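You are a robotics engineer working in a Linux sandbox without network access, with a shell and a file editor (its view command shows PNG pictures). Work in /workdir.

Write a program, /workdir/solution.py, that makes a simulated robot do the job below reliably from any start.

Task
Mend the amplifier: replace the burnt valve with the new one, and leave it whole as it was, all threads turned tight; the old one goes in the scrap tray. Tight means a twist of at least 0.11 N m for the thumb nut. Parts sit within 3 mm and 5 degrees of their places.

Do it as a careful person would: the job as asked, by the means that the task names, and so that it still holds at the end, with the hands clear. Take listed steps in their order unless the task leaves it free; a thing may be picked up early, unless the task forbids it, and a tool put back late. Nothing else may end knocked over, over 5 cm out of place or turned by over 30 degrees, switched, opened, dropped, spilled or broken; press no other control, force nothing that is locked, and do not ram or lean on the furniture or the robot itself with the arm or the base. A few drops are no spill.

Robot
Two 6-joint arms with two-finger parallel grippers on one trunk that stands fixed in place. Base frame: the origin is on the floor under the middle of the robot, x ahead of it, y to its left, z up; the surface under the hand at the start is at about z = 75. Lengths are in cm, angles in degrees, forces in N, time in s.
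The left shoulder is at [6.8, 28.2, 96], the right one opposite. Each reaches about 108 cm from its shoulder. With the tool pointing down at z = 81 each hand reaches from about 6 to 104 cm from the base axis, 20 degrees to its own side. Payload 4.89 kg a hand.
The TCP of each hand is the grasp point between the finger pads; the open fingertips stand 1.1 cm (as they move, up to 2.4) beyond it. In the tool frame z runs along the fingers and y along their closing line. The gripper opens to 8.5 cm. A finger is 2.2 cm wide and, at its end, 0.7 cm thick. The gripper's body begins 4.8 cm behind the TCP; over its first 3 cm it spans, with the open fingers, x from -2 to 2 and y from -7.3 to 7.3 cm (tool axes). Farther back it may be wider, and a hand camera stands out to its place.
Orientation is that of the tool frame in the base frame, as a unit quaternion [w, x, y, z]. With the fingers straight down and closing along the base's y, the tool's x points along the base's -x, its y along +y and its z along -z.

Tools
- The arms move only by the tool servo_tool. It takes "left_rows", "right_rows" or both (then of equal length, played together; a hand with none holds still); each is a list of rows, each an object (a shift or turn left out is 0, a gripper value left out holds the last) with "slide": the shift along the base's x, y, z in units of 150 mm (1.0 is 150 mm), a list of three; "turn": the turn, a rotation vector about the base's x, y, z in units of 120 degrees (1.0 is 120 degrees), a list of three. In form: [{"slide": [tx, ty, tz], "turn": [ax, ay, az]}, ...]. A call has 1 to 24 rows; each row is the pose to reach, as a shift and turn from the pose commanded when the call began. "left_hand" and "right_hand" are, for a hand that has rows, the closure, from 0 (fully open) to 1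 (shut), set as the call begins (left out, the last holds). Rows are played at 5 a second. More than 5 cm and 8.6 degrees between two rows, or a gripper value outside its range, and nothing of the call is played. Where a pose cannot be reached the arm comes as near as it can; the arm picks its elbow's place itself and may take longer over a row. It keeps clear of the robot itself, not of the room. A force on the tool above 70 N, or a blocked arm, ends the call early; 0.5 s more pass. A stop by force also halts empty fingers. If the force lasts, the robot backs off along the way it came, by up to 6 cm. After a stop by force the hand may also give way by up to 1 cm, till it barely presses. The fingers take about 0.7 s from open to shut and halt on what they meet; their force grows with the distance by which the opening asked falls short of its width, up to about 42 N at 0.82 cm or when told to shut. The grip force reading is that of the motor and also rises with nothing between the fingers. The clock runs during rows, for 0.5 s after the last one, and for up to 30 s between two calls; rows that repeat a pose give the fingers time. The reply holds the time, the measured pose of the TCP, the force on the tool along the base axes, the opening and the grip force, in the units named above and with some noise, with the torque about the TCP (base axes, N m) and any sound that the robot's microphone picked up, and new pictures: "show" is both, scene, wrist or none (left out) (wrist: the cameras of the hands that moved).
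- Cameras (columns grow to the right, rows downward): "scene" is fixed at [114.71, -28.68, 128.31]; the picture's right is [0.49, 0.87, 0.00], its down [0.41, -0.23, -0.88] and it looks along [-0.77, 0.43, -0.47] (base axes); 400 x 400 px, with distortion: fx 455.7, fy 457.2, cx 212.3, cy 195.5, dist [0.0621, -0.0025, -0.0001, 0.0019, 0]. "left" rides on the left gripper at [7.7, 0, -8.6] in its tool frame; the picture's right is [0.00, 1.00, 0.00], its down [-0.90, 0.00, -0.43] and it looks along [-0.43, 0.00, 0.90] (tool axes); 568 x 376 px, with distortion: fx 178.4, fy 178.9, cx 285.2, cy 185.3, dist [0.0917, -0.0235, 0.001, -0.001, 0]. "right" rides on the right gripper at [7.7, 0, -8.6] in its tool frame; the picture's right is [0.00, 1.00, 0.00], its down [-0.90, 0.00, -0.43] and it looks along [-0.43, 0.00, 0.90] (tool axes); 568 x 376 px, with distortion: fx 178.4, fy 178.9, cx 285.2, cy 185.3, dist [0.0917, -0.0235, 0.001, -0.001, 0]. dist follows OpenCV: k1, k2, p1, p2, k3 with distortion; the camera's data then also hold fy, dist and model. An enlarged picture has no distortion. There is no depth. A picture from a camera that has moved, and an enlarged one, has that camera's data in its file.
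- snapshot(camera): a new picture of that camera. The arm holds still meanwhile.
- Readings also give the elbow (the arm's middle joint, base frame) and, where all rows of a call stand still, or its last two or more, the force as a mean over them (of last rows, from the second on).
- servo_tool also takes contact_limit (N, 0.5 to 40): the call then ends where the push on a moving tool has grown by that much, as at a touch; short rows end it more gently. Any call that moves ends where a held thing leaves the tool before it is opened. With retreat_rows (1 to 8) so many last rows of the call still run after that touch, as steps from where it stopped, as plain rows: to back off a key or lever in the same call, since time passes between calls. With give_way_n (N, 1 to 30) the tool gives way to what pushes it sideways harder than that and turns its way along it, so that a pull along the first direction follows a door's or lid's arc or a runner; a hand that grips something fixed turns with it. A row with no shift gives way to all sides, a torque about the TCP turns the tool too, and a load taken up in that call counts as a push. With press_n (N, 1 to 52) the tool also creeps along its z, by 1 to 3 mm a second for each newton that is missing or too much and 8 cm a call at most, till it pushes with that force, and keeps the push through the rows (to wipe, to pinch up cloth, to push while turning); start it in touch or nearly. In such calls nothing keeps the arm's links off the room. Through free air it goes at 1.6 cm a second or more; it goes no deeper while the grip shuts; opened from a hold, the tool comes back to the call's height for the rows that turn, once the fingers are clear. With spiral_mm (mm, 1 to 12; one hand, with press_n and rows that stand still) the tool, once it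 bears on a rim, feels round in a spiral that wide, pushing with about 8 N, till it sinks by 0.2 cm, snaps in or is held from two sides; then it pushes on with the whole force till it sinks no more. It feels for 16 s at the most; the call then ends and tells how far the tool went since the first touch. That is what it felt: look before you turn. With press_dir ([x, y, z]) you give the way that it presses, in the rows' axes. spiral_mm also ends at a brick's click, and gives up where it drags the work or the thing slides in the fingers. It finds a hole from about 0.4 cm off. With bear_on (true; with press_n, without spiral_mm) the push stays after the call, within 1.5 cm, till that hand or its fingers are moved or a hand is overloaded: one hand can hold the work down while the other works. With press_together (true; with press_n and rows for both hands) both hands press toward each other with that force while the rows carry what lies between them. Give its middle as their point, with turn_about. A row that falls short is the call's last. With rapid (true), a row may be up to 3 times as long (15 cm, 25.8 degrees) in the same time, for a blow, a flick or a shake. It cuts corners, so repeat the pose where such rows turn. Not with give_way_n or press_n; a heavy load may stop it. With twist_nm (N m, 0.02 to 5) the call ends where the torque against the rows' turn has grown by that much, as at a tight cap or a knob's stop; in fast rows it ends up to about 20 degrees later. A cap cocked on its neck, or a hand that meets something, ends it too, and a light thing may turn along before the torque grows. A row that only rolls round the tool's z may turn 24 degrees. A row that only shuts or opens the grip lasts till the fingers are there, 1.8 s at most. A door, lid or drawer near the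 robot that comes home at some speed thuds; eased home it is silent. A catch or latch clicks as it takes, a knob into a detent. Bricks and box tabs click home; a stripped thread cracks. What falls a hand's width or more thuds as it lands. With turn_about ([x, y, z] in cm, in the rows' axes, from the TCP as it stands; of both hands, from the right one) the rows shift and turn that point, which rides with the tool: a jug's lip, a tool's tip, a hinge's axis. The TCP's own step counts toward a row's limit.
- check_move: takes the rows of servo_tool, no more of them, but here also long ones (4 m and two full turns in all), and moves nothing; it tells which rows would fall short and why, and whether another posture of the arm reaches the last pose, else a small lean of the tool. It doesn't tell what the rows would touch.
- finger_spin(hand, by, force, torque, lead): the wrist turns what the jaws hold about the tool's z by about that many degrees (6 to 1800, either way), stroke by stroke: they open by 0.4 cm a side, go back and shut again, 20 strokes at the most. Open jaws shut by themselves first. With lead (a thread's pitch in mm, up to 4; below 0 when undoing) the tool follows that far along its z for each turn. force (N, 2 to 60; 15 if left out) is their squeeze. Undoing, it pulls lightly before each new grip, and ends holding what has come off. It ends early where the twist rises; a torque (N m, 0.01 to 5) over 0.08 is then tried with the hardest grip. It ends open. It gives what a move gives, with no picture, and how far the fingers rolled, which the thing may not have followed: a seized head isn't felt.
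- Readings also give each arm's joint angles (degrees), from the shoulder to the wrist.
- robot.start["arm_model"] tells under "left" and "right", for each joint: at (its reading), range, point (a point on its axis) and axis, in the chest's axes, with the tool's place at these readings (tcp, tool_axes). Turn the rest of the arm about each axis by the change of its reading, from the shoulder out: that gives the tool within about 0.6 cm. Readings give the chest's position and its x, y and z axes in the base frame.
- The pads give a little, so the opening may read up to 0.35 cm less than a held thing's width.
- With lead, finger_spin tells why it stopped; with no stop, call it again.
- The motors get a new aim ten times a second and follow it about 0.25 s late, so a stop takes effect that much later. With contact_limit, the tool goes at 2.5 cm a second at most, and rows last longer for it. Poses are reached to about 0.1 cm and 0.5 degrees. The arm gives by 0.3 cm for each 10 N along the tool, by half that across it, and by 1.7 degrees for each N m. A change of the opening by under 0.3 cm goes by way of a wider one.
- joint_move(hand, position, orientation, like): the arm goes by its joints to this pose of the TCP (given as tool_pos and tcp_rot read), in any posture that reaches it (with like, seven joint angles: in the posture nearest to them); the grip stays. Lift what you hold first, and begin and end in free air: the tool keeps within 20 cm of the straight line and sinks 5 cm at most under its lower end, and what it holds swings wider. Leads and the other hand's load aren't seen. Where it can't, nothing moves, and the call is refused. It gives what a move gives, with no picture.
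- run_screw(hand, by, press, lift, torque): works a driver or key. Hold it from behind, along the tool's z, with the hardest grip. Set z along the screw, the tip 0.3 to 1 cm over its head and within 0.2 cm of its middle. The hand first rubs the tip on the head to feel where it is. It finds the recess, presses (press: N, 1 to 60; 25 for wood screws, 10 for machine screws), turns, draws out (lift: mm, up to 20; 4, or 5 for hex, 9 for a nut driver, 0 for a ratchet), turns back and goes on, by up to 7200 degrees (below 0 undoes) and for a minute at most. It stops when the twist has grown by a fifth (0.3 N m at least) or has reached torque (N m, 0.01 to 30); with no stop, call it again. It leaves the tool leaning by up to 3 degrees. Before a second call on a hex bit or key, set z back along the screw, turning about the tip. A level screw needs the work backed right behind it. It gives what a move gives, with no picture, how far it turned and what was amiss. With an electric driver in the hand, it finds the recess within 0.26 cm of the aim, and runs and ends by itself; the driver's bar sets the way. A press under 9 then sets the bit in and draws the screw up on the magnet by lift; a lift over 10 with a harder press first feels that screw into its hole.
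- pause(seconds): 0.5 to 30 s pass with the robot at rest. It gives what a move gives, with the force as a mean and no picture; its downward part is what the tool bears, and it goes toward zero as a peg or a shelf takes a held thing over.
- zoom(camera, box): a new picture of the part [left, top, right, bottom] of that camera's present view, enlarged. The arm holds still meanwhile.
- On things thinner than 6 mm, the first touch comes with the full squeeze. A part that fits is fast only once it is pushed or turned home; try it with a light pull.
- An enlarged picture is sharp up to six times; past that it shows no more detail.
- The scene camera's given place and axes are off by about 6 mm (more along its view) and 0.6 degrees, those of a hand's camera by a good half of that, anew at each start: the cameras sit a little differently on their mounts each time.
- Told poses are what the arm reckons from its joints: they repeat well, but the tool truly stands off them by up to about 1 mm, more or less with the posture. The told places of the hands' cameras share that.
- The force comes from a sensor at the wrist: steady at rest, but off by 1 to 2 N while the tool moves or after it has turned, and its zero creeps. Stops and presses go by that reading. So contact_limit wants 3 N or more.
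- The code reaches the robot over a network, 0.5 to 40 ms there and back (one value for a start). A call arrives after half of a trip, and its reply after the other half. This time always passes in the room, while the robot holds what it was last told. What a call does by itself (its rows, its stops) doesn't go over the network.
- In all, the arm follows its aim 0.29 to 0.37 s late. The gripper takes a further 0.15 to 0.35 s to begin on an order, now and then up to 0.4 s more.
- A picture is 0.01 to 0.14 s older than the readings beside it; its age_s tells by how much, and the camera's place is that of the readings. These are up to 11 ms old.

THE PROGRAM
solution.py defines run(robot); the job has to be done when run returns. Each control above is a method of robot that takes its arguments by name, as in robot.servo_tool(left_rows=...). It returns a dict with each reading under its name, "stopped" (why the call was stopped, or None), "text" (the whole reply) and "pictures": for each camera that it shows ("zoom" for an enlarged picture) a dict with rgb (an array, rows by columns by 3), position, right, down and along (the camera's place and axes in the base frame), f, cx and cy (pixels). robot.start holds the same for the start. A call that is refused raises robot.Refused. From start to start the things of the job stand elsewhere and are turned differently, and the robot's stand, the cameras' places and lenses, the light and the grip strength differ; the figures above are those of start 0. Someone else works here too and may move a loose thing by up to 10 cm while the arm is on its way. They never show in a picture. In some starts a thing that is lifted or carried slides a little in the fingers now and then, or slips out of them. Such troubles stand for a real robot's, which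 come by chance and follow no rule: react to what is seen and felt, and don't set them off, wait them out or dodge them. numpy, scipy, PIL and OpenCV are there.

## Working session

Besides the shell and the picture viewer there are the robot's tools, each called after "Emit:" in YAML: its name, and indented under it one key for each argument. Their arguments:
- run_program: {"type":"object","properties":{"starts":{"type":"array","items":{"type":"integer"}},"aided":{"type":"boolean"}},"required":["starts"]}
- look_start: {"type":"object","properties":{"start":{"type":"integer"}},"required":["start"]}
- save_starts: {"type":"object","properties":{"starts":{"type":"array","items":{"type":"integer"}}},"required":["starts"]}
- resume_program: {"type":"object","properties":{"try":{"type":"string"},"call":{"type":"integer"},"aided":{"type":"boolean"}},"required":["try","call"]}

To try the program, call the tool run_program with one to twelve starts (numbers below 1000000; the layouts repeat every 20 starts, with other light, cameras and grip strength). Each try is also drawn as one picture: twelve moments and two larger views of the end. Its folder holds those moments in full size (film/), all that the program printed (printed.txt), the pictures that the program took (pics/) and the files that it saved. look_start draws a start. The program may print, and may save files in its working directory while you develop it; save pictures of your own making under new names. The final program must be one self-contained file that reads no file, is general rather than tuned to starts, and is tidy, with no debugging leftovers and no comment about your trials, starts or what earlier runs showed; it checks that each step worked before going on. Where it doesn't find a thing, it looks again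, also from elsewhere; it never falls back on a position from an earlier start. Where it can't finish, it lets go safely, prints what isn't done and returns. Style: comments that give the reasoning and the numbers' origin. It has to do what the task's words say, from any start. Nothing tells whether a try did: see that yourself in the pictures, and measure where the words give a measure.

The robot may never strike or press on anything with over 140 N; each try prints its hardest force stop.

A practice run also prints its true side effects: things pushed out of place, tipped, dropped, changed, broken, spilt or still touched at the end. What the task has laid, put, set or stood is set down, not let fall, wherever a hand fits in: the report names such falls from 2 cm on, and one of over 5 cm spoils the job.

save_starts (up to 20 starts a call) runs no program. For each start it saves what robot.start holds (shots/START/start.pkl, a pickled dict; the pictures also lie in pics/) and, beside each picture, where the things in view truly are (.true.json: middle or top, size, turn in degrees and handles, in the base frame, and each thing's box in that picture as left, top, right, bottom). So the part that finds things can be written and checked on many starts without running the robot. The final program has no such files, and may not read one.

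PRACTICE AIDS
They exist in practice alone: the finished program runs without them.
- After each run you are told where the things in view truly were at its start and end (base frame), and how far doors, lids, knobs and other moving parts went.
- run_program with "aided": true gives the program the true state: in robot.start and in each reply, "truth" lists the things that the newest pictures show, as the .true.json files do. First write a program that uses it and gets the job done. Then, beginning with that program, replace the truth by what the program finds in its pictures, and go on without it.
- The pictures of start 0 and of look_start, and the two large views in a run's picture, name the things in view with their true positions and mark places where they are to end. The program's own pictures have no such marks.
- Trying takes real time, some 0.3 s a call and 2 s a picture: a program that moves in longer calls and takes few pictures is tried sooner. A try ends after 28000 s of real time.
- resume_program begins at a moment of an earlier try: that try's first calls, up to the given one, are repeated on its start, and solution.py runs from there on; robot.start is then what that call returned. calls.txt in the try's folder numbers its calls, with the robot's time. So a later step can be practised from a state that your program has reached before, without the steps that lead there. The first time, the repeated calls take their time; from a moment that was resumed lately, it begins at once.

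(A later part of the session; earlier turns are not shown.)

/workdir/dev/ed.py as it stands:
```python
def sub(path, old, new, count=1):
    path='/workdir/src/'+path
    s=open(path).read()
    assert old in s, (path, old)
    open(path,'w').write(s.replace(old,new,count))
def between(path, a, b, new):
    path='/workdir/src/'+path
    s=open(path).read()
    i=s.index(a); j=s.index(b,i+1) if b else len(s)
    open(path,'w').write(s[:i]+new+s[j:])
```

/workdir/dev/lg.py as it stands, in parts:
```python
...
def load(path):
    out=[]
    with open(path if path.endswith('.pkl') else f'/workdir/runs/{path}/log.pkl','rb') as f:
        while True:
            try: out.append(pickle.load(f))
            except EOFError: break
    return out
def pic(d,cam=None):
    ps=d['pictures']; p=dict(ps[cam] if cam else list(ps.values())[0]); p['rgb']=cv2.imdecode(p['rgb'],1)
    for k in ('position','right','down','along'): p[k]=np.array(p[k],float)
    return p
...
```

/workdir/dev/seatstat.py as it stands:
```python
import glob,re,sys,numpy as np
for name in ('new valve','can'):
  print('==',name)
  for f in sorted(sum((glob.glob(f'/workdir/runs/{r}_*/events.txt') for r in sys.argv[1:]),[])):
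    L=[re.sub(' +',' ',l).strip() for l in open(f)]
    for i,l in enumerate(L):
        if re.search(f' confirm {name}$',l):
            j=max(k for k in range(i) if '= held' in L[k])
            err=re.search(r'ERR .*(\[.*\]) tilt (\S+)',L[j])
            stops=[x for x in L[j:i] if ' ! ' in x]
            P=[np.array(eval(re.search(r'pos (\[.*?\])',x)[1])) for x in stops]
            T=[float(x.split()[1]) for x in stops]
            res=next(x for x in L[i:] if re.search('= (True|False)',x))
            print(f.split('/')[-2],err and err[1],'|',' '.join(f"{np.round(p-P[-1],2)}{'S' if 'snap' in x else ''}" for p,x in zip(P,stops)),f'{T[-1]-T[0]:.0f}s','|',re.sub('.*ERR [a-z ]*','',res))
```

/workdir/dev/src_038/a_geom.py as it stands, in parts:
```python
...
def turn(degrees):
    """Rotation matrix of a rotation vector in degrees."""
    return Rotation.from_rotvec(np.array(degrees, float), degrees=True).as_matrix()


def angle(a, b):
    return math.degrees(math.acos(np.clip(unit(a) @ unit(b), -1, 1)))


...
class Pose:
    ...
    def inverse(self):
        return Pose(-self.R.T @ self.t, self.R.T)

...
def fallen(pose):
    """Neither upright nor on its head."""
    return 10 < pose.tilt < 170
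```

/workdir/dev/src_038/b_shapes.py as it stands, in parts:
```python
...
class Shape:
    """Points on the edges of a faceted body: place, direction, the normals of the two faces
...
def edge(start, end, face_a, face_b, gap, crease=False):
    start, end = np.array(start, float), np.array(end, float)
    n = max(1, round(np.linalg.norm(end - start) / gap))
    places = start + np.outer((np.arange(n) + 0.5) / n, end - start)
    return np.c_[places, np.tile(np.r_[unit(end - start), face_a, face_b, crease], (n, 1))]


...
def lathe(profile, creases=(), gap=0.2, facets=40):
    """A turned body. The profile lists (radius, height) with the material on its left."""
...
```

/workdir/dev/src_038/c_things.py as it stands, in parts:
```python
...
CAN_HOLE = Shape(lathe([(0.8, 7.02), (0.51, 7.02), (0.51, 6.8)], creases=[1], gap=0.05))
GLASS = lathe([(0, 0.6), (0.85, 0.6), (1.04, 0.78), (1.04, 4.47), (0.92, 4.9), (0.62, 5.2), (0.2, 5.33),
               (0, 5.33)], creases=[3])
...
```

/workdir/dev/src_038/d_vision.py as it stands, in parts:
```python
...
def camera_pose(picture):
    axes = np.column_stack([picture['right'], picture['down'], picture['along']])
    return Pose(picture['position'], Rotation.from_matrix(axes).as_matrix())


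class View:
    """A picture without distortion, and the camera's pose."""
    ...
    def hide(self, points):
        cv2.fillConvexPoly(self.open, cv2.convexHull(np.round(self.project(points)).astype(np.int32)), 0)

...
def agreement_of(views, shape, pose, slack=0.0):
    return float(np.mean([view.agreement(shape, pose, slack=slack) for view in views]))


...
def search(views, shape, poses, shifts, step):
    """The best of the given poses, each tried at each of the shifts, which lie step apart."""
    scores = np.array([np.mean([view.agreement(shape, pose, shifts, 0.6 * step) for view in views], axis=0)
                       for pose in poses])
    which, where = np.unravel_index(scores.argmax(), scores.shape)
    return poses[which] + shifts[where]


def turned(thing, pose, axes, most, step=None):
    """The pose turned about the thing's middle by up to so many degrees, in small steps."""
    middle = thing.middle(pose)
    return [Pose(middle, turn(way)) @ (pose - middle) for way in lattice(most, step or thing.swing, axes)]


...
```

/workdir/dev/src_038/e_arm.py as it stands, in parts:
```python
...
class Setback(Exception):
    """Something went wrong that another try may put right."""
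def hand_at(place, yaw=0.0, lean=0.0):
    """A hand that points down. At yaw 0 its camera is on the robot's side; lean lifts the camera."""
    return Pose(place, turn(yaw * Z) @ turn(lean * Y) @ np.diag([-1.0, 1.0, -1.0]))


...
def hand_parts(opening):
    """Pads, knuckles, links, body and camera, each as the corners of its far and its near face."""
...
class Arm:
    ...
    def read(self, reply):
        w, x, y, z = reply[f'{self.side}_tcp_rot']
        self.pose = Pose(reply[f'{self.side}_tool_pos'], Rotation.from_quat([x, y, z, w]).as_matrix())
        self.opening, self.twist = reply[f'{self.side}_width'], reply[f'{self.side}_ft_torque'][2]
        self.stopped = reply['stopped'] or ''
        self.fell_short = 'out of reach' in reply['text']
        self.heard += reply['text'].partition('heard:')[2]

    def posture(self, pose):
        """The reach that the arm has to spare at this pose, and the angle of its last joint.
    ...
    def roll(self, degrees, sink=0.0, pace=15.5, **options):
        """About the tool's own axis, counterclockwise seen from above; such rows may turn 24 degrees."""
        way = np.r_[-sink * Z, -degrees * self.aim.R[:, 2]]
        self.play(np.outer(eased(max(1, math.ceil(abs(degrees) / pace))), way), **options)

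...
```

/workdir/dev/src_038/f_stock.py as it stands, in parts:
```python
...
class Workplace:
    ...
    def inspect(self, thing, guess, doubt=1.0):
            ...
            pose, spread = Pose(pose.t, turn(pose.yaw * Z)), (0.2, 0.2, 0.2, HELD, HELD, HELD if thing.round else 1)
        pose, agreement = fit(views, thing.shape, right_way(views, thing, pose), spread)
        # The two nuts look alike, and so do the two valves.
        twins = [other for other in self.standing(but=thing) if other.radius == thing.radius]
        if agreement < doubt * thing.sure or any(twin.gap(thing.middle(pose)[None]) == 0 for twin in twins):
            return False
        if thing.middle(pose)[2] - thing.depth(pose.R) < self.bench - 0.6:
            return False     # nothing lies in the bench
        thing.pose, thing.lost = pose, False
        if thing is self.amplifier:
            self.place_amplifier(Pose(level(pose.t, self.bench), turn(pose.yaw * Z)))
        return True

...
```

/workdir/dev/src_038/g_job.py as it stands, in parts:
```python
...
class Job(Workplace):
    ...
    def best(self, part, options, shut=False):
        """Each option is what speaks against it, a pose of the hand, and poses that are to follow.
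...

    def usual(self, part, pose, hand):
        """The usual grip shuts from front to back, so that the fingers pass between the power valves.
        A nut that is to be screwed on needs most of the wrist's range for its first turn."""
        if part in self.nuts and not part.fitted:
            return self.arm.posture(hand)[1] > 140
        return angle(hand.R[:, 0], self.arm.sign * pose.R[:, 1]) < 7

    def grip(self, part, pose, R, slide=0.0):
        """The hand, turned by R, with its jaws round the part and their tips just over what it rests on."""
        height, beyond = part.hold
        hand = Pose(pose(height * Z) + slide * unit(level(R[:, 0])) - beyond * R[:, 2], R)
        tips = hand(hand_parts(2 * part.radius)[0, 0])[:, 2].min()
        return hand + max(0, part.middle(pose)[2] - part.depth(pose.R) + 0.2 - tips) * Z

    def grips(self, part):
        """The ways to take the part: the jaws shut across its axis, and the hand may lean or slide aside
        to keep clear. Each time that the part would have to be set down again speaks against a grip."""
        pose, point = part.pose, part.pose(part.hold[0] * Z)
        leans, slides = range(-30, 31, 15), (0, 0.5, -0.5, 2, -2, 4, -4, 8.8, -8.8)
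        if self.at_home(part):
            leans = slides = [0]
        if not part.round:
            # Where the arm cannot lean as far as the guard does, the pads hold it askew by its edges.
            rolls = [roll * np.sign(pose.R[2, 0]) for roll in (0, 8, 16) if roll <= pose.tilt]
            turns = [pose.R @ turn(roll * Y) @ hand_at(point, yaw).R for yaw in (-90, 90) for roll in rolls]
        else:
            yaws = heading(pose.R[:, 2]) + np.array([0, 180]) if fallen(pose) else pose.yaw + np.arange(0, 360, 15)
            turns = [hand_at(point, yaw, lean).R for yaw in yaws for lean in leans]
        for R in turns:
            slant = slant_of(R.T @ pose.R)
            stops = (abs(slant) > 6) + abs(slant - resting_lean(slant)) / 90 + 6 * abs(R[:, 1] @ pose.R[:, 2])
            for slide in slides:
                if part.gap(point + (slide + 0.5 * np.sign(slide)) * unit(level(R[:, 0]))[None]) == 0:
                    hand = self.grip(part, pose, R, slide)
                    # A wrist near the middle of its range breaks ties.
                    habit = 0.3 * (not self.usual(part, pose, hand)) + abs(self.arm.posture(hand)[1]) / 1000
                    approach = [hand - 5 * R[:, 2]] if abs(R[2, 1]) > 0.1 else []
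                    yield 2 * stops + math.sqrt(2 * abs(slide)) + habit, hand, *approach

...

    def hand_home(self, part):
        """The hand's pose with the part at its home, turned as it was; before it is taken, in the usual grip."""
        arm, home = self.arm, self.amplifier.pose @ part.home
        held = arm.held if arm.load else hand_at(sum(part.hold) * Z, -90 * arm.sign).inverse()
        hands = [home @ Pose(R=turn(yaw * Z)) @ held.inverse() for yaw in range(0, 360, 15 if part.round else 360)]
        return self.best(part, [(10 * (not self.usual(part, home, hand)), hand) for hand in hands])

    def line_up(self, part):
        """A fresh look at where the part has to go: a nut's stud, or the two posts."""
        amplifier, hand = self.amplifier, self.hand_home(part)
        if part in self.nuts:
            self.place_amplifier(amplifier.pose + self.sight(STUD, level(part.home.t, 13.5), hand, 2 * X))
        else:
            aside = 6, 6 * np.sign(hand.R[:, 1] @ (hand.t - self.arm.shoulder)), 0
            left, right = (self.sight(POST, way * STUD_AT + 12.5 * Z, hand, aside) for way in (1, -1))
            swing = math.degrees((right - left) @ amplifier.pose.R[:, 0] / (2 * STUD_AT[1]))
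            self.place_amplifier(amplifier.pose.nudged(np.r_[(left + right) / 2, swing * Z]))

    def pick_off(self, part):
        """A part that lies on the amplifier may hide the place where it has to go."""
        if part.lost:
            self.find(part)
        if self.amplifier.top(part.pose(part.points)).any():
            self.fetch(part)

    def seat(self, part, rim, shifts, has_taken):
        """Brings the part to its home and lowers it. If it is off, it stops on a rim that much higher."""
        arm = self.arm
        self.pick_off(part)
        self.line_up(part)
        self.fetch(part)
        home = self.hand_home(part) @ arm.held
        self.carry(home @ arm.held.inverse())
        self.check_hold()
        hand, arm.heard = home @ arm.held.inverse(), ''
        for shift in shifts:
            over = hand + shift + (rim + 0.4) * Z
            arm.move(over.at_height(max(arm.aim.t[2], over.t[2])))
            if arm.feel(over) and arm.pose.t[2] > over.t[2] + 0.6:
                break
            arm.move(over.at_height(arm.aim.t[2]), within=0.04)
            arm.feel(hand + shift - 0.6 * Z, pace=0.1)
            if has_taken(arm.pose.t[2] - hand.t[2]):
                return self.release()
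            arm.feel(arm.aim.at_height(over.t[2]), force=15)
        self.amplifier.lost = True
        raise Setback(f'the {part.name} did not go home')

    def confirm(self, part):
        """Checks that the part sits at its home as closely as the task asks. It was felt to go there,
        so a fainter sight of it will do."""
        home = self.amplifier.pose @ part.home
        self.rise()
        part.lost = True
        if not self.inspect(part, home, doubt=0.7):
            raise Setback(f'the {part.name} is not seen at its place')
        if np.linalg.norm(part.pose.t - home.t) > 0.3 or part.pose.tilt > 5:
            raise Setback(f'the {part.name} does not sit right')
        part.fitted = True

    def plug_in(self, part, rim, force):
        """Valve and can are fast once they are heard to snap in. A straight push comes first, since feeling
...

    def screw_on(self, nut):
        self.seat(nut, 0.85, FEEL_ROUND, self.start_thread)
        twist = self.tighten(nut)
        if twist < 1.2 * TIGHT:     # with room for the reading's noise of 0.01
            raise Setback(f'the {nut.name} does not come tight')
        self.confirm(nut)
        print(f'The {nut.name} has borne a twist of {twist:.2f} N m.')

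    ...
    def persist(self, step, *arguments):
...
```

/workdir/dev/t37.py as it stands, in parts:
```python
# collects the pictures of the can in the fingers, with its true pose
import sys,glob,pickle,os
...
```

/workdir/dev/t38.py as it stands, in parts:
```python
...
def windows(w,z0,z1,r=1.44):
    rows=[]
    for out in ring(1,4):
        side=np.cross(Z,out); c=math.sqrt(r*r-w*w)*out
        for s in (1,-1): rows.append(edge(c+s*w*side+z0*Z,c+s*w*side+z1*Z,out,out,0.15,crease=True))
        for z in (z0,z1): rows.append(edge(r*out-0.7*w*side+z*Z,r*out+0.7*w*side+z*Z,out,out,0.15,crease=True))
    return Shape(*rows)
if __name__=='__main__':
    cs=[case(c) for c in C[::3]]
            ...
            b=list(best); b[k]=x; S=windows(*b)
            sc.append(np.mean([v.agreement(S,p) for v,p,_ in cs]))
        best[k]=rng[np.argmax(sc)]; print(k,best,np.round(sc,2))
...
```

```bash
cd /workdir && cat > dev/t41.py <<'E'
# collects the three views of each inspection of the can, with its true pose
import sys,glob,pickle,os,re
sys.path.insert(0,'dev'); from lg import *
out=[]
for d in sorted(glob.glob('runs/03[0-7]_*')+glob.glob('runs/02[0-9]_*')):
    if not os.path.exists(d+'/log.pkl') or not os.path.exists(d+'/state_1.pkl'): continue
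    st=pickle.load(open(d+'/state_1.pkl','rb')); side=['left','right'][st['arm']]; mount=st['arms'][st['arm']][0]
    L=load(d+'/log.pkl'); ev=open(d+'/events.txt').read().split('\n'); n0=None
    for l in ev:
        if ' inspect can' in l: n0=int(l.split()[0])
        m=re.search(r'= True \[(\S+) (\S+) (\S+) y(\S+) t(\S+)\] ERR can',l)
        if m and n0 is not None and float(m[5])<4:
            n=int(l.split()[0]); zs=[x for x in L[n0+1:n+1] if x[0]=='zoom']; n0=None
            ts=[t for t in L[n][3].get('truth') or [] if t['name']=='screening can']
            if len(zs)==3 and ts: out.append((d,n,zs[0][1],mount,[z[3]['pictures'] for z in zs],ts[0],[float(x) for x in m.groups()],{k:v for k,v in L[0][3]['pictures'][side].items() if k!='rgb'},L[0][3][side+'_tool_pos'],L[0][3][side+'_tcp_rot'],L[n-1][3][side+'_width']))
pickle.dump(out,open('dev/cans2.pkl','wb')); print(len(out)); print(sorted(round(o[5]['yaw']) for o in out if o[6][2]>78))
E
python dev/t41.py; cat > dev/t42.py <<'E'
import sys; sys.path.insert(0,'dev')
from t38 import *
C=pickle.load(open('dev/cans2.pkl','rb'))
def case(c):
    d,n,tag,mount,ps,t,h,lens,p0,q0,width=c; vs=[]
    w,x,y,z=q0; cam=Pose(p0,Rotation.from_quat([x,y,z,w]).as_matrix()).inverse()@camera_pose(lens)
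    for p in ps:
        v=View(pic({'pictures':p}),Pose(*mount)); hand=v.told@cam.inverse()
        for part in hand_parts(width)[:-2]: v.hide(hand(part.reshape(-1,3)))
        vs.append(v)
    return vs,Pose(h[:3],turn((t['yaw']+90)*Z))
A=windows(0.44,1.9,5.7)
corn=np.array([(1.37,-0.44,1.9),(1.37,0.44,1.9),(1.37,0.44,5.7),(1.37,-0.44,5.7)])
B=Shape(*(edge(R@a,R@b,R@X,R@X,0.15,crease=True) for R in (turn(y*Z) for y in range(0,360,90)) for a,b in zip(corn,np.roll(corn,1,axis=0))))
D=Shape(*(edge(1.44*out+1.9*Z,1.44*out+5.7*Z,out,out,0.15,crease=True) for out in (turn((y+s)*Z)@X for y in range(0,360,90) for s in (-18,18))))
if __name__=='__main__':
  cs=[case(c) for c in C]
  rng=np.random.default_rng(0)
  for name,S in (('A',A),('B',B),('D',D)):
    errs=[];ag=[];second=[]
    for vs,p in cs:
        g=p@Pose(R=turn(rng.uniform(-20,20)*Z))
        poses=[g@Pose(R=turn(y*Z)) for y in range(-45,45)]
        sc=np.array([agreement_of(vs,S,x) for x in poses]); q=poses[sc.argmax()]
        errs.append((q.yaw-p.yaw+45)%90-45); ag.append(sc.max())
        second.append(max(s for s,x in zip(sc,poses) if abs((x.yaw-q.yaw+45)%90-45)>10))
    errs=np.array(errs);ag=np.array(ag);second=np.array(second)
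    print(name,'sd',errs[abs(errs)<6].std().round(2),'mean',errs[abs(errs)<6].mean().round(2),'agreement',np.percentile(ag,[0,2,10,50]).round(2),'second',np.percentile(second,[50,90,100]).round(2))
    for i in np.flatnonzero(abs(errs)>3): print('   ',C[i][0],C[i][1],C[i][2],C[i][5]['yaw'],C[i][5]['tilt'],errs[i].round(1),ag[i].round(2),second[i].round(2))
E
python dev/t42.py
```

```text
56
[-105, -102, -99, -97, -97, -91, -90, -90, -90, -90, -90, -90, -90, -90, -90, -90, -90, -90, -90, -90, -90, -90, -90, -90, -90, -90, -90, -90, -90, -90, -90, -90, -90, -90, -90, -89, -89, -89, -89, -89, -89, -89, -88, -88, -84, -80, -79, -78, -76, -76, 90]
A sd 0.76 mean -0.45 agreement [0.54 0.56 0.59 0.7 ] second [0.45 0.51 0.54]
B sd 0.72 mean -0.41 agreement [0.58 0.58 0.62 0.71] second [0.42 0.47 0.51]
D sd 0.67 mean -0.54 agreement [0.58 0.58 0.63 0.75] second [0.48 0.58 0.62]
```

```bash
cd /workdir && PYTHONPATH=dev:$PYTHONPATH python - <<'E'
from ed import *
sub('c_things.py',"""GLASS = lathe(""","""# Only its four windows tell how the can is turned about its axis.
WINDOW = np.array([(1.37, -0.44, 1.9), (1.37, 0.44, 1.9), (1.37, 0.44, 5.7), (1.37, -0.44, 5.7)])
WINDOWS = Shape(*(edge(R @ a, R @ b, R @ X, R @ X, 0.15, crease=True) for R in turn(np.outer((0, 90, 180, 270), Z))
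                  for a, b in zip(WINDOW, np.roll(WINDOW, 1, axis=0))))
GLASS = lathe(""")
sub('f_stock.py',"""        thing.pose, thing.lost = pose, False
        if thing is self.amplifier:""","""        if thing is self.can and not fallen(pose):
            pose = search(views, WINDOWS, turned(thing, pose, [pose.R[:, 2]], 45, 1), np.zeros((1, 3)), 0.03)
        thing.pose, thing.lost = pose, False
        if thing is self.amplifier:""")
between('g_job.py',"    def usual(self","    def grip(self",'''    def unusual(self, part, pose, hand):
        """How far the hand is turned from the usual grip. That shuts from front to back, so that the fingers
        pass between the power valves; but a nut's first turn on its stud needs most of the wrist's range."""
        if part in self.nuts and not part.fitted:
            return max(0, 140 - self.arm.posture(hand)[1])
        return max(0, angle(hand.R[:, 0], self.arm.sign * pose.R[:, 1]) - 7)

''')
sub('g_job.py',"0.3 * (not self.usual(part, pose, hand))","0.3 * (self.unusual(part, pose, hand) > 0)")
between('g_job.py',"    def hand_home(self","    def line_up(self",'''    def hand_home(self, part):
        """The hand's pose with the part at its home, in one of the turns in which that looks as it did.
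        Before the part is taken, the usual grip is supposed."""
        arm, home = self.arm, self.amplifier.pose @ part.home
        held = arm.held if arm.load else hand_at(sum(part.hold) * Z, -90 * arm.sign).inverse()
        yaws = range(0, 360, {self.guard: 360, self.can: 90}.get(part, 15))
        hands = [home @ Pose(R=turn(yaw * Z)) @ held.inverse() for yaw in yaws]
        return self.best(part, [(self.unusual(part, home, hand), hand) for hand in hands])

''')
sub('g_job.py',"""        self.pick_off(part)
        self.line_up(part)
""","""        self.line_up(part)
""")
sub('g_job.py','''"""A part that lies on the amplifier may hide the place where it has to go."""''','''"""A guard or nut that lies on the amplifier may hide the studs."""''')
sub('g_job.py',"""    def screw_on(self, nut):
""","""    def screw_on(self, nut):
        self.pick_off(nut)
""")
sub('g_job.py',"""            raise Setback(f'the {part.name} does not sit right')
""","""            raise Setback(f'the {part.name} does not sit right')
        if part is self.can and abs(part.pose.yaw - home.yaw) > 4:     # its windows are read to within a degree
            raise Setback(f'the {part.name} has turned in the fingers')
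""")
E
grep -n "def unusual" -A8 src/g_job.py; grep -n "def hand_home" -A11 src/g_job.py; grep -n "def confirm" -A16 src/g_job.py; cat dev/ed.py
```

```text
67:    def unusual(self, part, pose, hand):
68-        """How far the hand is turned from the usual grip. That shuts from front to back, so that the fingers
69-        pass between the power valves; but a nut's first turn on its stud needs most of the wrist's range."""
70-        if part in self.nuts and not part.fitted:
71-            return max(0, 140 - self.arm.posture(hand)[1])
72-        return max(0, angle(hand.R[:, 0], self.arm.sign * pose.R[:, 1]) - 7)
73-
74-    def grip(self, part, pose, R, slide=0.0):
75-        """The hand, turned by R, with its jaws round the part and their tips just over what it rests on."""
289:    def hand_home(self, part):
290-        """The hand's pose with the part at its home, in one of the turns in which that looks as it did.
291-        Before the part is taken, the usual grip is supposed."""
292-        arm, home = self.arm, self.amplifier.pose @ part.home
293-        held = arm.held if arm.load else hand_at(sum(part.hold) * Z, -90 * arm.sign).inverse()
294-        yaws = range(0, 360, {self.guard: 360, self.can: 90}.get(part, 15))
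295-        hands = [home @ Pose(R=turn(yaw * Z)) @ held.inverse() for yaw in yaws]
296-        return self.best(part, [(self.unusual(part, home, hand), hand) for hand in hands])
297-
298-    def line_up(self, part):
299-        """A fresh look at where the part has to go: a nut's stud, or the two posts."""
300-        amplifier, hand = self.amplifier, self.hand_home(part)
338:    def confirm(self, part):
339-        """Checks that the part sits at its home as closely as the task asks. It was felt to go there,
340-        so a fainter sight of it will do."""
341-        home = self.amplifier.pose @ part.home
342-        self.rise()
343-        part.lost = True
344-        if not self.inspect(part, home, doubt=0.7):
345-            raise Setback(f'the {part.name} is not seen at its place')
346-        if np.linalg.norm(part.pose.t - home.t) > 0.3 or part.pose.tilt > 5:
347-            raise Setback(f'the {part.name} does not sit right')
348-        if part is self.can and abs(part.pose.yaw - home.yaw) > 4:     # its windows are read to within a degree
349-            raise Setback(f'the {part.name} has turned in the fingers')
350-        part.fitted = True
351-
352-    def plug_in(self, part, rim, force):
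353-        """Valve and can are fast once they are heard to snap in. A straight push comes first, since feeling
354-        round leans a part that has already entered. The arm gives by 0.03 cm for each newton."""
def sub(path, old, new, count=1):
    path='/workdir/src/'+path
    s=open(path).read()
    assert old in s, (path, old)
    open(path,'w').write(s.replace(old,new,count))
def between(path, a, b, new):
    path='/workdir/src/'+path
    s=open(path).read()
    i=s.index(a); j=s.index(b,i+1) if b else len(s)
    open(path,'w').write(s[:i]+new+s[j:])
```

```bash
cd /workdir && PYTHONPATH=dev:$PYTHONPATH python - <<'E'
from ed import *
sub('g_job.py',"""        if part is self.can and abs(part.pose.yaw - home.yaw) > 4:     # its windows are read to within a degree
""","""        if part is self.can and angle(part.pose.R[:, 0], home.R[:, 0]) > 4:     # its windows tell that to a degree
""")
E
cat > dev/x12.py <<'E'


# puts the can back turned on purpose, to practise that correction
def experiment(robot):
    import os
    n = int(os.getcwd().split('start')[-1])
    job = Job(robot)
    steps = job.steps()
    for step in steps[:7]: job.persist(*step[1:])
    for k, off in enumerate({15: (10, -44), 16: (-14, 44), 6: (30, -8), 7: (-30, 20), 17: (40, -20), 9: (-40, 6)}[n]):
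        job.can.pose = job.can.pose @ Pose(R=turn(off * Z))
        job.can.fitted = False
        job.persist(job.put_can_on)
        print('off', off, '->', [(t['centre'], t['yaw'], t['tilt']) for t in robot.truth if t['name'] in ('screening can', 'new valve')])
E
./mk.sh dev/x12.py; awk 'length>120' src/*.py
```

```text
1655 solution.py
```

Emit:
run_program:
  starts: [15,16,6,7,17,9]
  aided: true

```text
start 15: the program ran to its end; ended at 1060 s after 387 calls; force stops 0; side effects: none; picture: runs/040_start15/film.png
truly, at the start (base frame, cm): valve guard middle [81.0, 3.0, 87.2], turned -90.0 degrees; new valve middle [73.0, 16.4, 77.8], turned -166.0 degrees; power valve middle [81.0, 7.4, 83.1], turned -90.0 degrees; power valve middle [81.0, -1.4, 83.1], turned -90.0 degrees; screening can middle [81.0, 3.0, 82.7], turned -90.0 degrees; thumb nut middle [81.0, 11.5, 88.7], turned -90.0 degrees; thumb nut middle [81.0, -5.5, 88.7], turned -90.0 degrees; burnt valve middle [81.0, 3.0, 82.2], turned -90.0 degrees; scrap top [85.0, -17.0, 75.4], turned -90.0 degrees; valve holder middle [85.0, 20.0, 76.2], turned -90.0 degrees
truly, at the end (base frame, cm): valve guard middle [76.0, 44.0, 75.7], turned -90.0 degrees; new valve middle [81.0, 3.0, 82.1], turned -171.0 degrees; power valve middle [81.0, 7.4, 83.1], turned -90.0 degrees; power valve middle [81.0, -1.4, 83.1], turned -90.0 degrees; screening can middle [81.0, 3.0, 82.7], turned -180.0 degrees; thumb nut middle [76.0, 24.5, 75.7], turned -43.0 degrees; thumb nut middle [83.5, 30.5, 75.7], turned -59.0 degrees; burnt valve middle [85.0, -17.8, 76.4], turned 106.0 degrees; scrap top [85.0, -17.0, 75.4], turned -90.0 degrees; amplifier middle [84.0, 3.0, 81.9], turned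 -90.0 degrees; valve holder middle [85.0, 20.0, 76.2], turned -90.0 degrees; battery middle [100.0, 5.0, 75.7], turned -104.0 degrees; scrap tray middle [85.0, -17.0, 76.4], turned -90.0 degrees; tin lid middle [100.0, -9.0, 77.8], turned -90.0 degrees; battery middle [101.0, 8.3, 75.7], turned -82.0 degrees; pick tin middle [100.0, -9.0, 76.5], turned -90.0 degrees
truly, parts that move: charger switch turns from -12 (shut) to 12 (open) degrees: -12 at the start, -12 to -12 on the way, -12 at the end; second spring contact slides from 0 (shut) to 4 (open) mm: -0 at the start, -0 to -0 on the way, -0 at the end; first spring contact slides from 0 (shut) to 4 (open) mm: -0 at the start, -0 to -0 on the way, -0 at the end; copy button slides from 0 (shut) to 2 (open) mm: -0 at the start, -0 to -0 on the way, -0 at the end; dock switch turns from -12 (shut) to 12 (open) degrees: -12 at the start, -12 to -12 on the way, -12 at the end
the can has turned in the fingers; trying again
off 10 -> [([81.0, 3.0, 82.1], -171.0, 0), ([81.0, 3.0, 82.7], -89.0, 0)]
the can has turned in the fingers; trying again
off -44 -> [([81.0, 3.0, 82.1], -171.0, 0), ([81.0, 3.0, 82.7], -180.0, 0)]

start 16: the program ran to its end; ended at 1071 s after 393 calls; force stops 0; side effects: none; picture: runs/040_start16/film.png
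truly, at the start (base frame, cm): valve guard middle [76.0, 3.0, 87.2], turned -90.0 degrees; new valve middle [68.5, 16.2, 77.8], turned -95.0 degrees; power valve middle [76.0, 7.4, 83.1], turned -90.0 degrees; power valve middle [76.0, -1.4, 83.1], turned -90.0 degrees; screening can middle [76.0, 3.0, 82.7], turned -90.0 degrees; thumb nut middle [76.0, 11.5, 88.7], turned -90.0 degrees; thumb nut middle [76.0, -5.5, 88.7], turned -90.0 degrees; burnt valve middle [76.0, 3.0, 82.2], turned -90.0 degrees; scrap top [80.0, -17.0, 75.4], turned -90.0 degrees; scrap tray middle [80.0, -17.0, 76.4], turned -90.0 degrees; valve holder middle [80.0, 20.0, 76.2], turned -90.0 degrees
truly, at the end (base frame, cm): valve guard middle [78.4, 39.4, 75.7], turned -90.0 degrees; new valve middle [76.0, 3.0, 82.2], turned -94.0 degrees; power valve middle [76.0, 7.4, 83.1], turned -90.0 degrees; power valve middle [76.0, -1.4, 83.1], turned -90.0 degrees; screening can middle [76.0, 3.0, 82.7], turned -180.0 degrees; thumb nut middle [71.0, 24.5, 75.7], turned -43.0 degrees; thumb nut middle [69.4, -13.0, 75.7], turned -61.0 degrees; burnt valve middle [79.7, -16.9, 76.5], turned -75.0 degrees; scrap top [80.0, -17.0, 75.4], turned -90.0 degrees; amplifier middle [79.0, 3.0, 81.9], turned -90.0 degrees; valve holder middle [80.0, 20.0, 76.2], turned -90.0 degrees; battery middle [95.0, 5.0, 75.7], turned -104.0 degrees; scrap tray middle [80.0, -17.0, 76.4], turned -90.0 degrees; tin lid middle [95.0, -9.0, 77.8], turned -90.0 degrees; battery middle [96.0, 8.3, 75.7], turned -82.0 degrees; pick tin middle [95.0, -9.0, 76.5], turned -90.0 degrees
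truly, parts that move: charger switch turns from -12 (shut) to 12 (open) degrees: -12 at the start, -12 to -12 on the way, -12 at the end; second spring contact slides from 0 (shut) to 4 (open) mm: -0 at the start, -0 to -0 on the way, -0 at the end; first spring contact slides from 0 (shut) to 4 (open) mm: -0 at the start, -0 to -0 on the way, -0 at the end; copy button slides from 0 (shut) to 2 (open) mm: -0 at the start, -0 to -0 on the way, -0 at the end; dock switch turns from -12 (shut) to 12 (open) degrees: -12 at the start, -12 to -12 on the way, -12 at the end
the can has turned in the fingers; trying again
off -14 -> [([76.0, 3.0, 82.2], -94.0, 0), ([76.0, 3.0, 82.7], -90.0, 0)]
the can has turned in the fingers; trying again
off 44 -> [([76.0, 3.0, 82.2], -94.0, 0), ([76.0, 3.0, 82.7], -180.0, 0)]

start 6: the program ran to its end; ended at 1093 s after 391 calls; force stops 0; side effects: none; picture: runs/040_start6/film.png
truly, at the start (base frame, cm): valve guard middle [76.0, 18.0, 87.2], turned -90.0 degrees; new valve middle [84.8, 34.7, 77.8], turned -50.0 degrees; power valve middle [76.0, 22.4, 83.1], turned -90.0 degrees; power valve middle [76.0, 13.6, 83.1], turned -90.0 degrees; screening can middle [76.0, 18.0, 82.7], turned -90.0 degrees; thumb nut middle [76.0, 26.5, 88.7], turned -90.0 degrees; thumb nut middle [76.0, 9.5, 88.7], turned -90.0 degrees; burnt valve middle [76.0, 18.0, 82.2], turned -90.0 degrees; scrap top [74.9, -0.4, 75.4], turned 135.0 degrees; valve holder middle [80.0, 35.0, 76.2], turned -90.0 degrees; scrap tray middle [74.9, -0.4, 76.4], turned 135.0 degrees; amplifier middle [79.0, 18.0, 81.9], turned -90.0 degrees; marker middle [90.8, 39.8, 75.7], turned -86.0 degrees
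truly, at the end (base frame, cm): valve guard middle [74.0, 60.5, 75.7], turned -90.0 degrees; new valve middle [76.1, 17.9, 82.2], turned -141.0 degrees; power valve middle [76.0, 22.4, 83.1], turned -90.0 degrees; power valve middle [76.0, 13.6, 83.1], turned -90.0 degrees; screening can middle [76.0, 18.0, 82.7], turned -89.0 degrees; thumb nut middle [71.1, 37.9, 75.7], turned -31.0 degrees; thumb nut middle [77.1, 43.9, 75.7], turned -46.0 degrees; burnt valve middle [74.5, -0.5, 76.5], turned -90.0 degrees; scrap top [74.9, -0.4, 75.4], turned 135.0 degrees; amplifier middle [79.0, 18.0, 81.9], turned -90.0 degrees; valve holder middle [80.0, 35.0, 76.2], turned -90.0 degrees; scrap tray middle [74.9, -0.4, 76.4], turned 135.0 degrees; battery middle [95.0, 20.0, 75.7], turned -104.0 degrees; tin lid middle [95.0, 6.0, 77.8], turned -90.0 degrees; battery middle [96.0, 23.3, 75.7], turned -82.0 degrees; pick tin middle [95.0, 6.0, 76.5], turned -90.0 degrees
truly, parts that move: second spring contact slides from 0 (shut) to 4 (open) mm: -0 at the start, -0 to -0 on the way, -0 at the end; charger switch turns from -12 (shut) to 12 (open) degrees: -12 at the start, -12 to -12 on the way, -12 at the end; first spring contact slides from 0 (shut) to 4 (open) mm: -0 at the start, -0 to -0 on the way, -0 at the end; copy button slides from 0 (shut) to 2 (open) mm: -0 at the start, -0 to -0 on the way, -0 at the end; dock switch turns from -12 (shut) to 12 (open) degrees: -12 at the start, -12 to -12 on the way, -12 at the end
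the can has turned in the fingers; trying again
off 30 -> [([76.0, 18.0, 82.2], -142.0, 1), ([76.0, 18.0, 82.7], -89.0, 0)]
the can has turned in the fingers; trying again
off -8 -> [([76.1, 17.9, 82.2], -141.0, 2), ([76.0, 18.0, 82.7], -89.0, 0)]

start 7: the program ran to its end; ended at 1056 s after 401 calls; force stops 0; side effects: none; picture: runs/040_start7/film.png
truly, at the start (base frame, cm): valve guard middle [66.0, -2.0, 87.2], turned -90.0 degrees; new valve middle [58.4, -7.2, 77.8], turned -124.0 degrees; power valve middle [66.0, 2.4, 83.1], turned -90.0 degrees; power valve middle [66.0, -6.4, 83.1], turned -90.0 degrees; screening can middle [66.0, -2.0, 82.7], turned -90.0 degrees; thumb nut middle [66.0, 6.5, 88.7], turned -90.0 degrees; thumb nut middle [66.0, -10.5, 88.7], turned -90.0 degrees; burnt valve middle [66.0, -2.0, 82.2], turned -90.0 degrees; scrap top [70.0, -22.0, 75.4], turned -90.0 degrees; valve holder middle [70.0, 15.0, 76.2], turned -90.0 degrees; scrap tray middle [70.0, -22.0, 76.4], turned -90.0 degrees; amplifier middle [69.0, -2.0, 81.9], turned -90.0 degrees
truly, at the end (base frame, cm): valve guard middle [65.6, 34.5, 75.7], turned -90.0 degrees; new valve middle [66.0, -2.0, 82.2], turned 166.0 degrees; power valve middle [66.0, 2.4, 83.1], turned -90.0 degrees; power valve middle [66.0, -6.4, 83.1], turned -90.0 degrees; screening can middle [66.0, -2.0, 82.7], turned -89.0 degrees; thumb nut middle [61.0, 17.9, 75.7], turned -6.0 degrees; thumb nut middle [59.5, -17.9, 75.7], turned -60.0 degrees; burnt valve middle [69.9, -22.1, 76.5], turned -72.0 degrees; scrap top [70.0, -22.0, 75.4], turned -90.0 degrees; amplifier middle [69.0, -2.0, 81.9], turned -90.0 degrees; valve holder middle [70.0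, 15.0, 76.2], turned -90.0 degrees; battery middle [85.0, 0.0, 75.7], turned -104.0 degrees; scrap tray middle [70.0, -22.0, 76.4], turned -90.0 degrees; tin lid middle [85.0, -14.0, 77.8], turned -90.0 degrees; battery middle [86.0, 3.3, 75.7], turned -82.0 degrees; pick tin middle [85.0, -14.0, 76.5], turned -90.0 degrees
truly, parts that move: charger switch turns from -12 (shut) to 12 (open) degrees: -12 at the start, -12 to -12 on the way, -12 at the end; second spring contact slides from 0 (shut) to 4 (open) mm: -0 at the start, -0 to -0 on the way, -0 at the end; first spring contact slides from 0 (shut) to 4 (open) mm: -0 at the start, -0 to -0 on the way, -0 at the end; copy button slides from 0 (shut) to 2 (open) mm: -0 at the start, -0 to -0 on the way, -0 at the end; dock switch turns from -12 (shut) to 12 (open) degrees: -12 at the start, -12 to -12 on the way, -12 at the end
the can has turned in the fingers; trying again
off -30 -> [([66.0, -2.0, 82.2], 166.0, 1), ([66.0, -2.0, 82.7], -88.0, 0)]
the can has turned in the fingers; trying again
off 20 -> [([66.0, -2.0, 82.2], 166.0, 1), ([66.0, -2.0, 82.7], -89.0, 0)]

start 17: the program ran to its end; ended at 1348 s after 533 calls; force stops 0; side effects: none; picture: runs/040_start17/film.png
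truly, at the start (base frame, cm): valve guard middle [61.0, 8.0, 87.2], turned -90.0 degrees; new valve middle [52.5, 0.7, 77.8], turned 147.0 degrees; power valve middle [61.0, 12.4, 83.1], turned -90.0 degrees; power valve middle [61.0, 3.6, 83.1], turned -90.0 degrees; screening can middle [61.0, 8.0, 82.7], turned -90.0 degrees; thumb nut middle [61.0, 16.5, 88.7], turned -90.0 degrees; thumb nut middle [61.0, -0.5, 88.7], turned -90.0 degrees; burnt valve middle [61.0, 8.0, 82.2], turned -90.0 degrees; scrap top [65.0, -12.0, 75.4], turned -90.0 degrees; drive middle [81.8, 39.0, 80.8], turned -90.0 degrees; valve holder middle [65.0, 25.0, 76.2], turned -90.0 degrees; scrap tray middle [65.0, -12.0, 76.4], turned -90.0 degrees; marker middle [75.8, 29.8, 75.7], turned -86.0 degrees; drive middle [86.0, 39.0, 80.8], turned -90.0 degrees; charger switch middle [80.7, 23.6, 78.0], turned to -12.0 degrees (shut -12.0, open 12.0); first spring contact middle [83.5, 23.0, 77.6], slid to -0.0 (shut 0.0, open 0.4)
truly, at the end (base frame, cm): valve guard middle [60.6, 44.5, 75.7], turned -90.0 degrees; new valve middle [61.0, 8.1, 82.2], turned 160.0 degrees; power valve middle [61.0, 12.4, 83.1], turned -90.0 degrees; power valve middle [61.0, 3.6, 83.1], turned -90.0 degrees; screening can middle [61.0, 8.0, 82.7], turned -179.0 degrees; thumb nut middle [55.9, 27.9, 75.7], turned -29.0 degrees; thumb nut middle [54.6, -9.6, 75.7], turned 59.0 degrees; burnt valve middle [64.9, -13.3, 76.4], turned 106.0 degrees; scrap top [65.0, -12.3, 75.4], turned -88.0 degrees; amplifier middle [64.0, 8.0, 81.9], turned -90.0 degrees; valve holder middle [65.0, 25.0, 76.2], turned -90.0 degrees; battery middle [80.0, 10.0, 75.7], turned -104.0 degrees; tin lid middle [80.0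, -4.0, 77.8], turned -90.0 degrees; scrap tray middle [65.0, -12.3, 76.4], turned -88.0 degrees; battery middle [81.0, 13.3, 75.7], turned -82.0 degrees; pick tin middle [80.0, -4.0, 76.5], turned -90.0 degrees
truly, parts that move: charger switch turns from -12 (shut) to 12 (open) degrees: -12 at the start, -12 to -12 on the way, -12 at the end; first spring contact slides from 0 (shut) to 4 (open) mm: -0 at the start, -0 to -0 on the way, -0 at the end; second spring contact slides from 0 (shut) to 4 (open) mm: -0 at the start, -0 to -0 on the way, -0 at the end; copy button slides from 0 (shut) to 2 (open) mm: -0 at the start, -0 to -0 on the way, -0 at the end; dock switch turns from -12 (shut) to 12 (open) degrees: -12 at the start, -12 to -12 on the way, -12 at the end
the right nut slipped out of the fingers; trying again
the right nut is not where it was; trying again
the right nut is not where it was; trying again
the can has turned in the fingers; trying again
off 40 -> [([61.0, 8.1, 82.2], 160.0, 3), ([61.0, 8.0, 82.7], -180.0, 0)]
the can has turned in the fingers; trying again
off -20 -> [([61.0, 8.1, 82.2], 160.0, 3), ([61.0, 8.0, 82.7], -179.0, 0)]

start 9: the program ran to its end; ended at 1267 s after 437 calls; force stops 0; side effects: none; picture: runs/040_start9/film.png
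truly, at the start (base frame, cm): valve guard middle [66.0, -2.0, 87.2], turned -90.0 degrees; new valve middle [58.1, 8.3, 77.8], turned 4.0 degrees; power valve middle [66.0, 2.4, 83.1], turned -90.0 degrees; power valve middle [66.0, -6.4, 83.1], turned -90.0 degrees; screening can middle [66.0, -2.0, 82.7], turned -90.0 degrees; thumb nut middle [66.0, 6.5, 88.7], turned -90.0 degrees; thumb nut middle [66.0, -10.5, 88.7], turned -90.0 degrees; burnt valve middle [66.0, -2.0, 82.2], turned -90.0 degrees; scrap top [65.9, -19.4, 75.4], turned -22.0 degrees; scrap tray middle [65.9, -19.4, 76.4], turned -22.0 degrees; valve holder middle [70.0, 15.0, 76.2], turned -90.0 degrees; guitar pick middle [81.9, -21.9, 75.1], turned -90.0 degrees; guitar pick middle [86.3, -26.5, 75.1], turned -40.0 degrees; marker middle [80.8, 19.8, 75.7], turned -86.0 degrees; drive middle [86.8, 29.0, 80.8], turned -90.0 degrees; tin lid middle [85.0, -14.0, 77.8], turned -90.0 degrees
truly, at the end (base frame, cm): valve guard middle [68.6, 40.6, 75.7], turned -90.0 degrees; new valve middle [66.0, -2.0, 82.1], turned 5.0 degrees; power valve middle [66.0, 2.4, 83.1], turned -90.0 degrees; power valve middle [66.0, -6.4, 83.1], turned -90.0 degrees; screening can middle [66.0, -2.0, 82.7], turned -90.0 degrees; thumb nut middle [61.1, 18.0, 75.7], turned -28.0 degrees; thumb nut middle [67.0, 24.0, 75.7], turned -16.0 degrees; burnt valve middle [65.7, -19.5, 76.5], turned -46.0 degrees; scrap top [65.9, -19.4, 75.4], turned -22.0 degrees; amplifier middle [69.0, -2.0, 81.9], turned -90.0 degrees; valve holder middle [70.0, 15.0, 76.2], turned -90.0 degrees; scrap tray middle [65.9, -19.4, 76.4], turned -22.0 degrees; battery middle [85.0, 0.0, 75.7], turned -104.0 degrees; tin lid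 middle [85.0, -14.0, 77.8], turned -90.0 degrees; battery middle [86.0, 3.3, 75.7], turned -82.0 degrees; pick tin middle [85.0, -14.0, 76.5], turned -90.0 degrees
truly, parts that move: charger switch turns from -12 (shut) to 12 (open) degrees: -12 at the start, -12 to -12 on the way, -12 at the end; second spring contact slides from 0 (shut) to 4 (open) mm: -0 at the start, -0 to -0 on the way, -0 at the end; first spring contact slides from 0 (shut) to 4 (open) mm: -0 at the start, -0 to -0 on the way, -0 at the end; copy button slides from 0 (shut) to 2 (open) mm: -0 at the start, -0 to -0 on the way, -0 at the end
the right nut slipped out of the fingers; trying again
the can has turned in the fingers; trying again
off -40 -> [([66.0, -2.0, 82.1], 5.0, 0), ([66.0, -2.0, 82.7], -90.0, 0)]
the can has turned in the fingers; trying again
off 6 -> [([66.0, -2.0, 82.1], 5.0, 0), ([66.0, -2.0, 82.7], -90.0, 0)]
```

```bash
cd /workdir && python dev/seatstat.py 040; python - <<'E'
import sys; sys.path.insert(0,'dev')
from lg import *
for s in (17,6,7):
    L=load(f'040_start{s}'); last=None; print('start',s)
    for n,(name,ctx,kw,d) in enumerate(L):
        for t in d.get('truth') or []:
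            if t['name']=='new valve' and t['centre'][2]>81.9 and t['centre'][2]<82.6:
                cur=(t['tilt'],)
                if cur!=last: print('  ',n,ctx,t['centre'],t['yaw'],t['tilt'],'press' if 'press_n' in kw else '', (d.get('stopped') or '')[:50])
                last=cur
E
grep -h "heard" runs/040_start17/events.txt | cut -c1-200
```

```text
== new valve
040_start15 [0.06 0.01 0.08] | [ 0.01 -0.01  0.56] [0. 0. 0.]S 4s | [-0.01 -0.03 0.11] tilt 0.0/0
040_start16 [-0.01 0.04 0.17] | [0.01 0.   0.75] [0. 0. 0.]S 4s | [-0.02 0.02 0.04] tilt 0.0/0
040_start17 [-0.02 -0.08 0.01] | [-0.01  0.01  0.54] [0. 0. 0.]S 3s | [ 0.01 -0.07 0.02] tilt 0.0/0
040_start6 [ 0.11 -0.16 -0.11] | [0.   0.01 0.53] [0. 0. 0.]S 3s | [ 0.1 -0.03 0. ] tilt 0.0/1
040_start7 [ 0.13 -0.1 -0.1 ] | [0.   0.03 0.51] [0. 0. 0.]S 3s | [ 0.13 0.05 -0.05] tilt 0.0/1
040_start9 [-0.05 0.03 0.09] | [-0.01  0.01  0.55] [0. 0. 0.]S 4s | [-0.07 0.05 0.14] tilt 0.0/0
== can
040_start15 [ 0.04 0.01 -0.01] | [ 0.03 -0.04  0.81] [ 0.03 -0.05  0.81] [0. 0. 0.]S 6s | [-0.01 -0.05 0.01] tilt 0.0/0
040_start15 [-0.01 -0.08 -0. ] | [0. 0. 0.]S 0s | [-0.01 -0.02 -0.02] tilt 0.0/0
040_start15 [ 0.03 -0.03 -0.05] | [-0.01  0.04  0.78] [0. 0. 0.]S 3s | [-0.01 -0.02 -0.01] tilt 0.0/0
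040_start15 [0.02 0.02 0.02] | [0. 0. 0.]S 0s | [-0.02 -0.03 0.02] tilt 0.0/0
040_start16 [-0. 0.08 0.06] | [-0.08  0.    0.8 ] [-0.08 -0.01  0.8 ] [0. 0. 0.]S 7s | [-0. 0.02 0.06] tilt 0.0/0
040_start16 [0.01 0. 0.02] | [0. 0. 0.]S 0s | [-0. 0.02 0.06] tilt 0.0/0
040_start16 [ 0. -0.02 0.02] | [0. 0. 0.]S 0s | [-0. 0.03 0.05] tilt 0.0/0
040_start16 [0.06 0.05 0.04] | [-0.16  0.02  0.82] [-0.15  0.    0.82] [0. 0. 0.]S 7s | [0. 0.02 0.03] tilt 0.0/0
040_start17 [-0.01 -0.12 -0.03] | [0.09 0.07 0.91] [0.11 0.06 0.9 ] [0. 0. 0.]S 19s | [-0.03 -0.05 0.06] tilt 0.0/0
040_start17 [-0. -0.08 -0.03] | [0. 0. 0.]S 0s | [-0.04 -0.04 0.02] tilt 0.0/0
040_start17 [ 0.03 -0.08 -0.06] | [0. 0. 0.]S 0s | [-0.01 -0.05 0.04] tilt 0.0/0
040_start17 [ 0.03 -0.07 0.03] | [0. 0. 0.]S 0s | [-0.02 -0.05 0.03] tilt 0.0/0
040_start6 [ 0.11 -0.1 -0.04] | [0. 0. 0.]S 0s | [ 0.09 -0.05 0.04] tilt 0.0/0
040_start6 [ 0.1 -0.11 -0.06] | [ 0.17 -0.01  0.88] [ 0.18 -0.01  0.88] [0. 0. 0.]S 8s | [ 0.08 -0.05 0. ] tilt 0.0/0
040_start6 [ 0.1 -0.17 -0.04] | [0.18 0.02 0.9 ] [0.18 0.02 0.9 ] [0. 0. 0.]S 12s | [ 0.07 -0.04 0.03] tilt 0.0/0
040_start6 [ 0.1 -0.13 -0.02] | [0. 0. 0.]S 0s | [ 0.08 -0.07 0.02] tilt 0.0/0
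040_start7 [0.1 0. 0. ] | [0. 0. 0.]S 0s | [0.11 0.03 0. ] tilt 0.0/0
040_start7 [ 0.11 -0.02 -0.02] | [0.08 0.01 0.79] [0. 0. 0.]S 3s | [0.12 0.04 0. ] tilt 0.0/0
040_start7 [0.19 0.05 0.05] | [0. 0. 0.]S 0s | [0.1 0.01 0.01] tilt 0.0/0
040_start7 [0.14 0.01 0.04] | [0. 0. 0.]S 0s | [0.1 0.04 0.02] tilt 0.0/0
040_start9 [-0.06 0.01 -0.03] | [0.03 0.09 0.78] [0. 0. 0.]S 3s | [-0.08 0.04 0.12] tilt 0.0/0
040_start9 [-0.03 0.05 0.05] | [0. 0. 0.]S 0s | [-0.06 0.04 0.07] tilt 0.0/0
040_start9 [-0.09 0. -0.01] | [0. 0. 0.]S 0s | [-0.07 0.05 0.1 ] tilt 0.0/0
040_start9 [-0. 0.03 0.05] | [0. 0. 0.]S 0s | [-0.07 0.04 0.11] tilt 0.0/0
start 17
   371 seat:new valve [61.0, 8.0, 82.2] 155.0 1  
   372 seat:new valve [61.0, 8.0, 82.2] 155.0 0  
   414 seat:can [60.9, 8.1, 82.2] 160.0 3 press stopped in row 2 (left hand): it sank and bears ag
start 6
   236 seat:new valve [76.0, 18.0, 82.2] -142.0 1  
   347 seat:can [76.1, 17.9, 82.2] -141.0 2 press stopped in row 2 (left hand): it sank and bears ag
start 7
   242 seat:new valve [66.0, -2.0, 82.2] 166.0 1  
 108  539.6   ! servo_tool stopped in row 3 (left hand): the held thing left the tool; the comman ['heard: thud'] pos [60.91, -6.88, 92.88] F [-1.4, -0.1, -0.5] T 0.02 w 0.0
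 281  913.5  ! servo_tool  ['heard: pop'] pos [61.06, 7.92, 87.67] F [0.4, 0.4, -0.8] T -0.01 w 3.04
 312  981.8   ! servo_tool  ['heard: pop'] pos [61.09, 7.87, 86.16] F [-0.3, -0.3, -0.2] T -0.02 w 2.11
 371 1084.0  ! servo_tool  ['heard: snap'] pos [61.02, 7.9, 84.69] F [-5.0, 1.6, 15.1] T -0.01 w 2.08
 414 1179.4  ! servo_tool stopped in row 2 (left hand): it sank and bears again, or is held from ['heard: snap'] pos [60.97, 7.91, 86.09] F [0.5, -0.5, 0.5] T -0.01 w 2.91
 440 1213.8   ! servo_tool  ['heard: pop'] pos [61.0, 7.96, 87.72] F [-0.2, 0.2, -0.6] T -0.02 w 3.04
 450 1230.4  ! servo_tool stopped in row 14 (left hand): the force on the tool changed by as muc ['heard: snap'] pos [60.94, 7.95, 86.3] F [-0.9, -0.3, -2.4] T 0.0 w 3.04
 474 1263.2   ! servo_tool  ['heard: pop'] pos [60.94, 7.95, 87.75] F [-0.9, 0.7, -1.3] T -0.02 w 3.01
 485 1281.5  ! servo_tool stopped in row 16 (left hand): the force on the tool changed by as muc ['heard: snap'] pos [60.95, 7.95, 86.27] F [-0.4, -1.0, -0.2] T 0.02 w 3.01
 511 1316.2   ! servo_tool  ['heard: pop'] pos [60.96, 7.94, 87.81] F [-0.1, 1.3, -1.4] T -0.01 w 3.04
 522 1334.4  ! servo_tool stopped in row 16 (left hand): the force on the tool changed by as muc ['heard: snap'] pos [60.97, 7.95, 86.33] F [-0.3, 0.8, -1.6] T 0.01 w 3.04
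```

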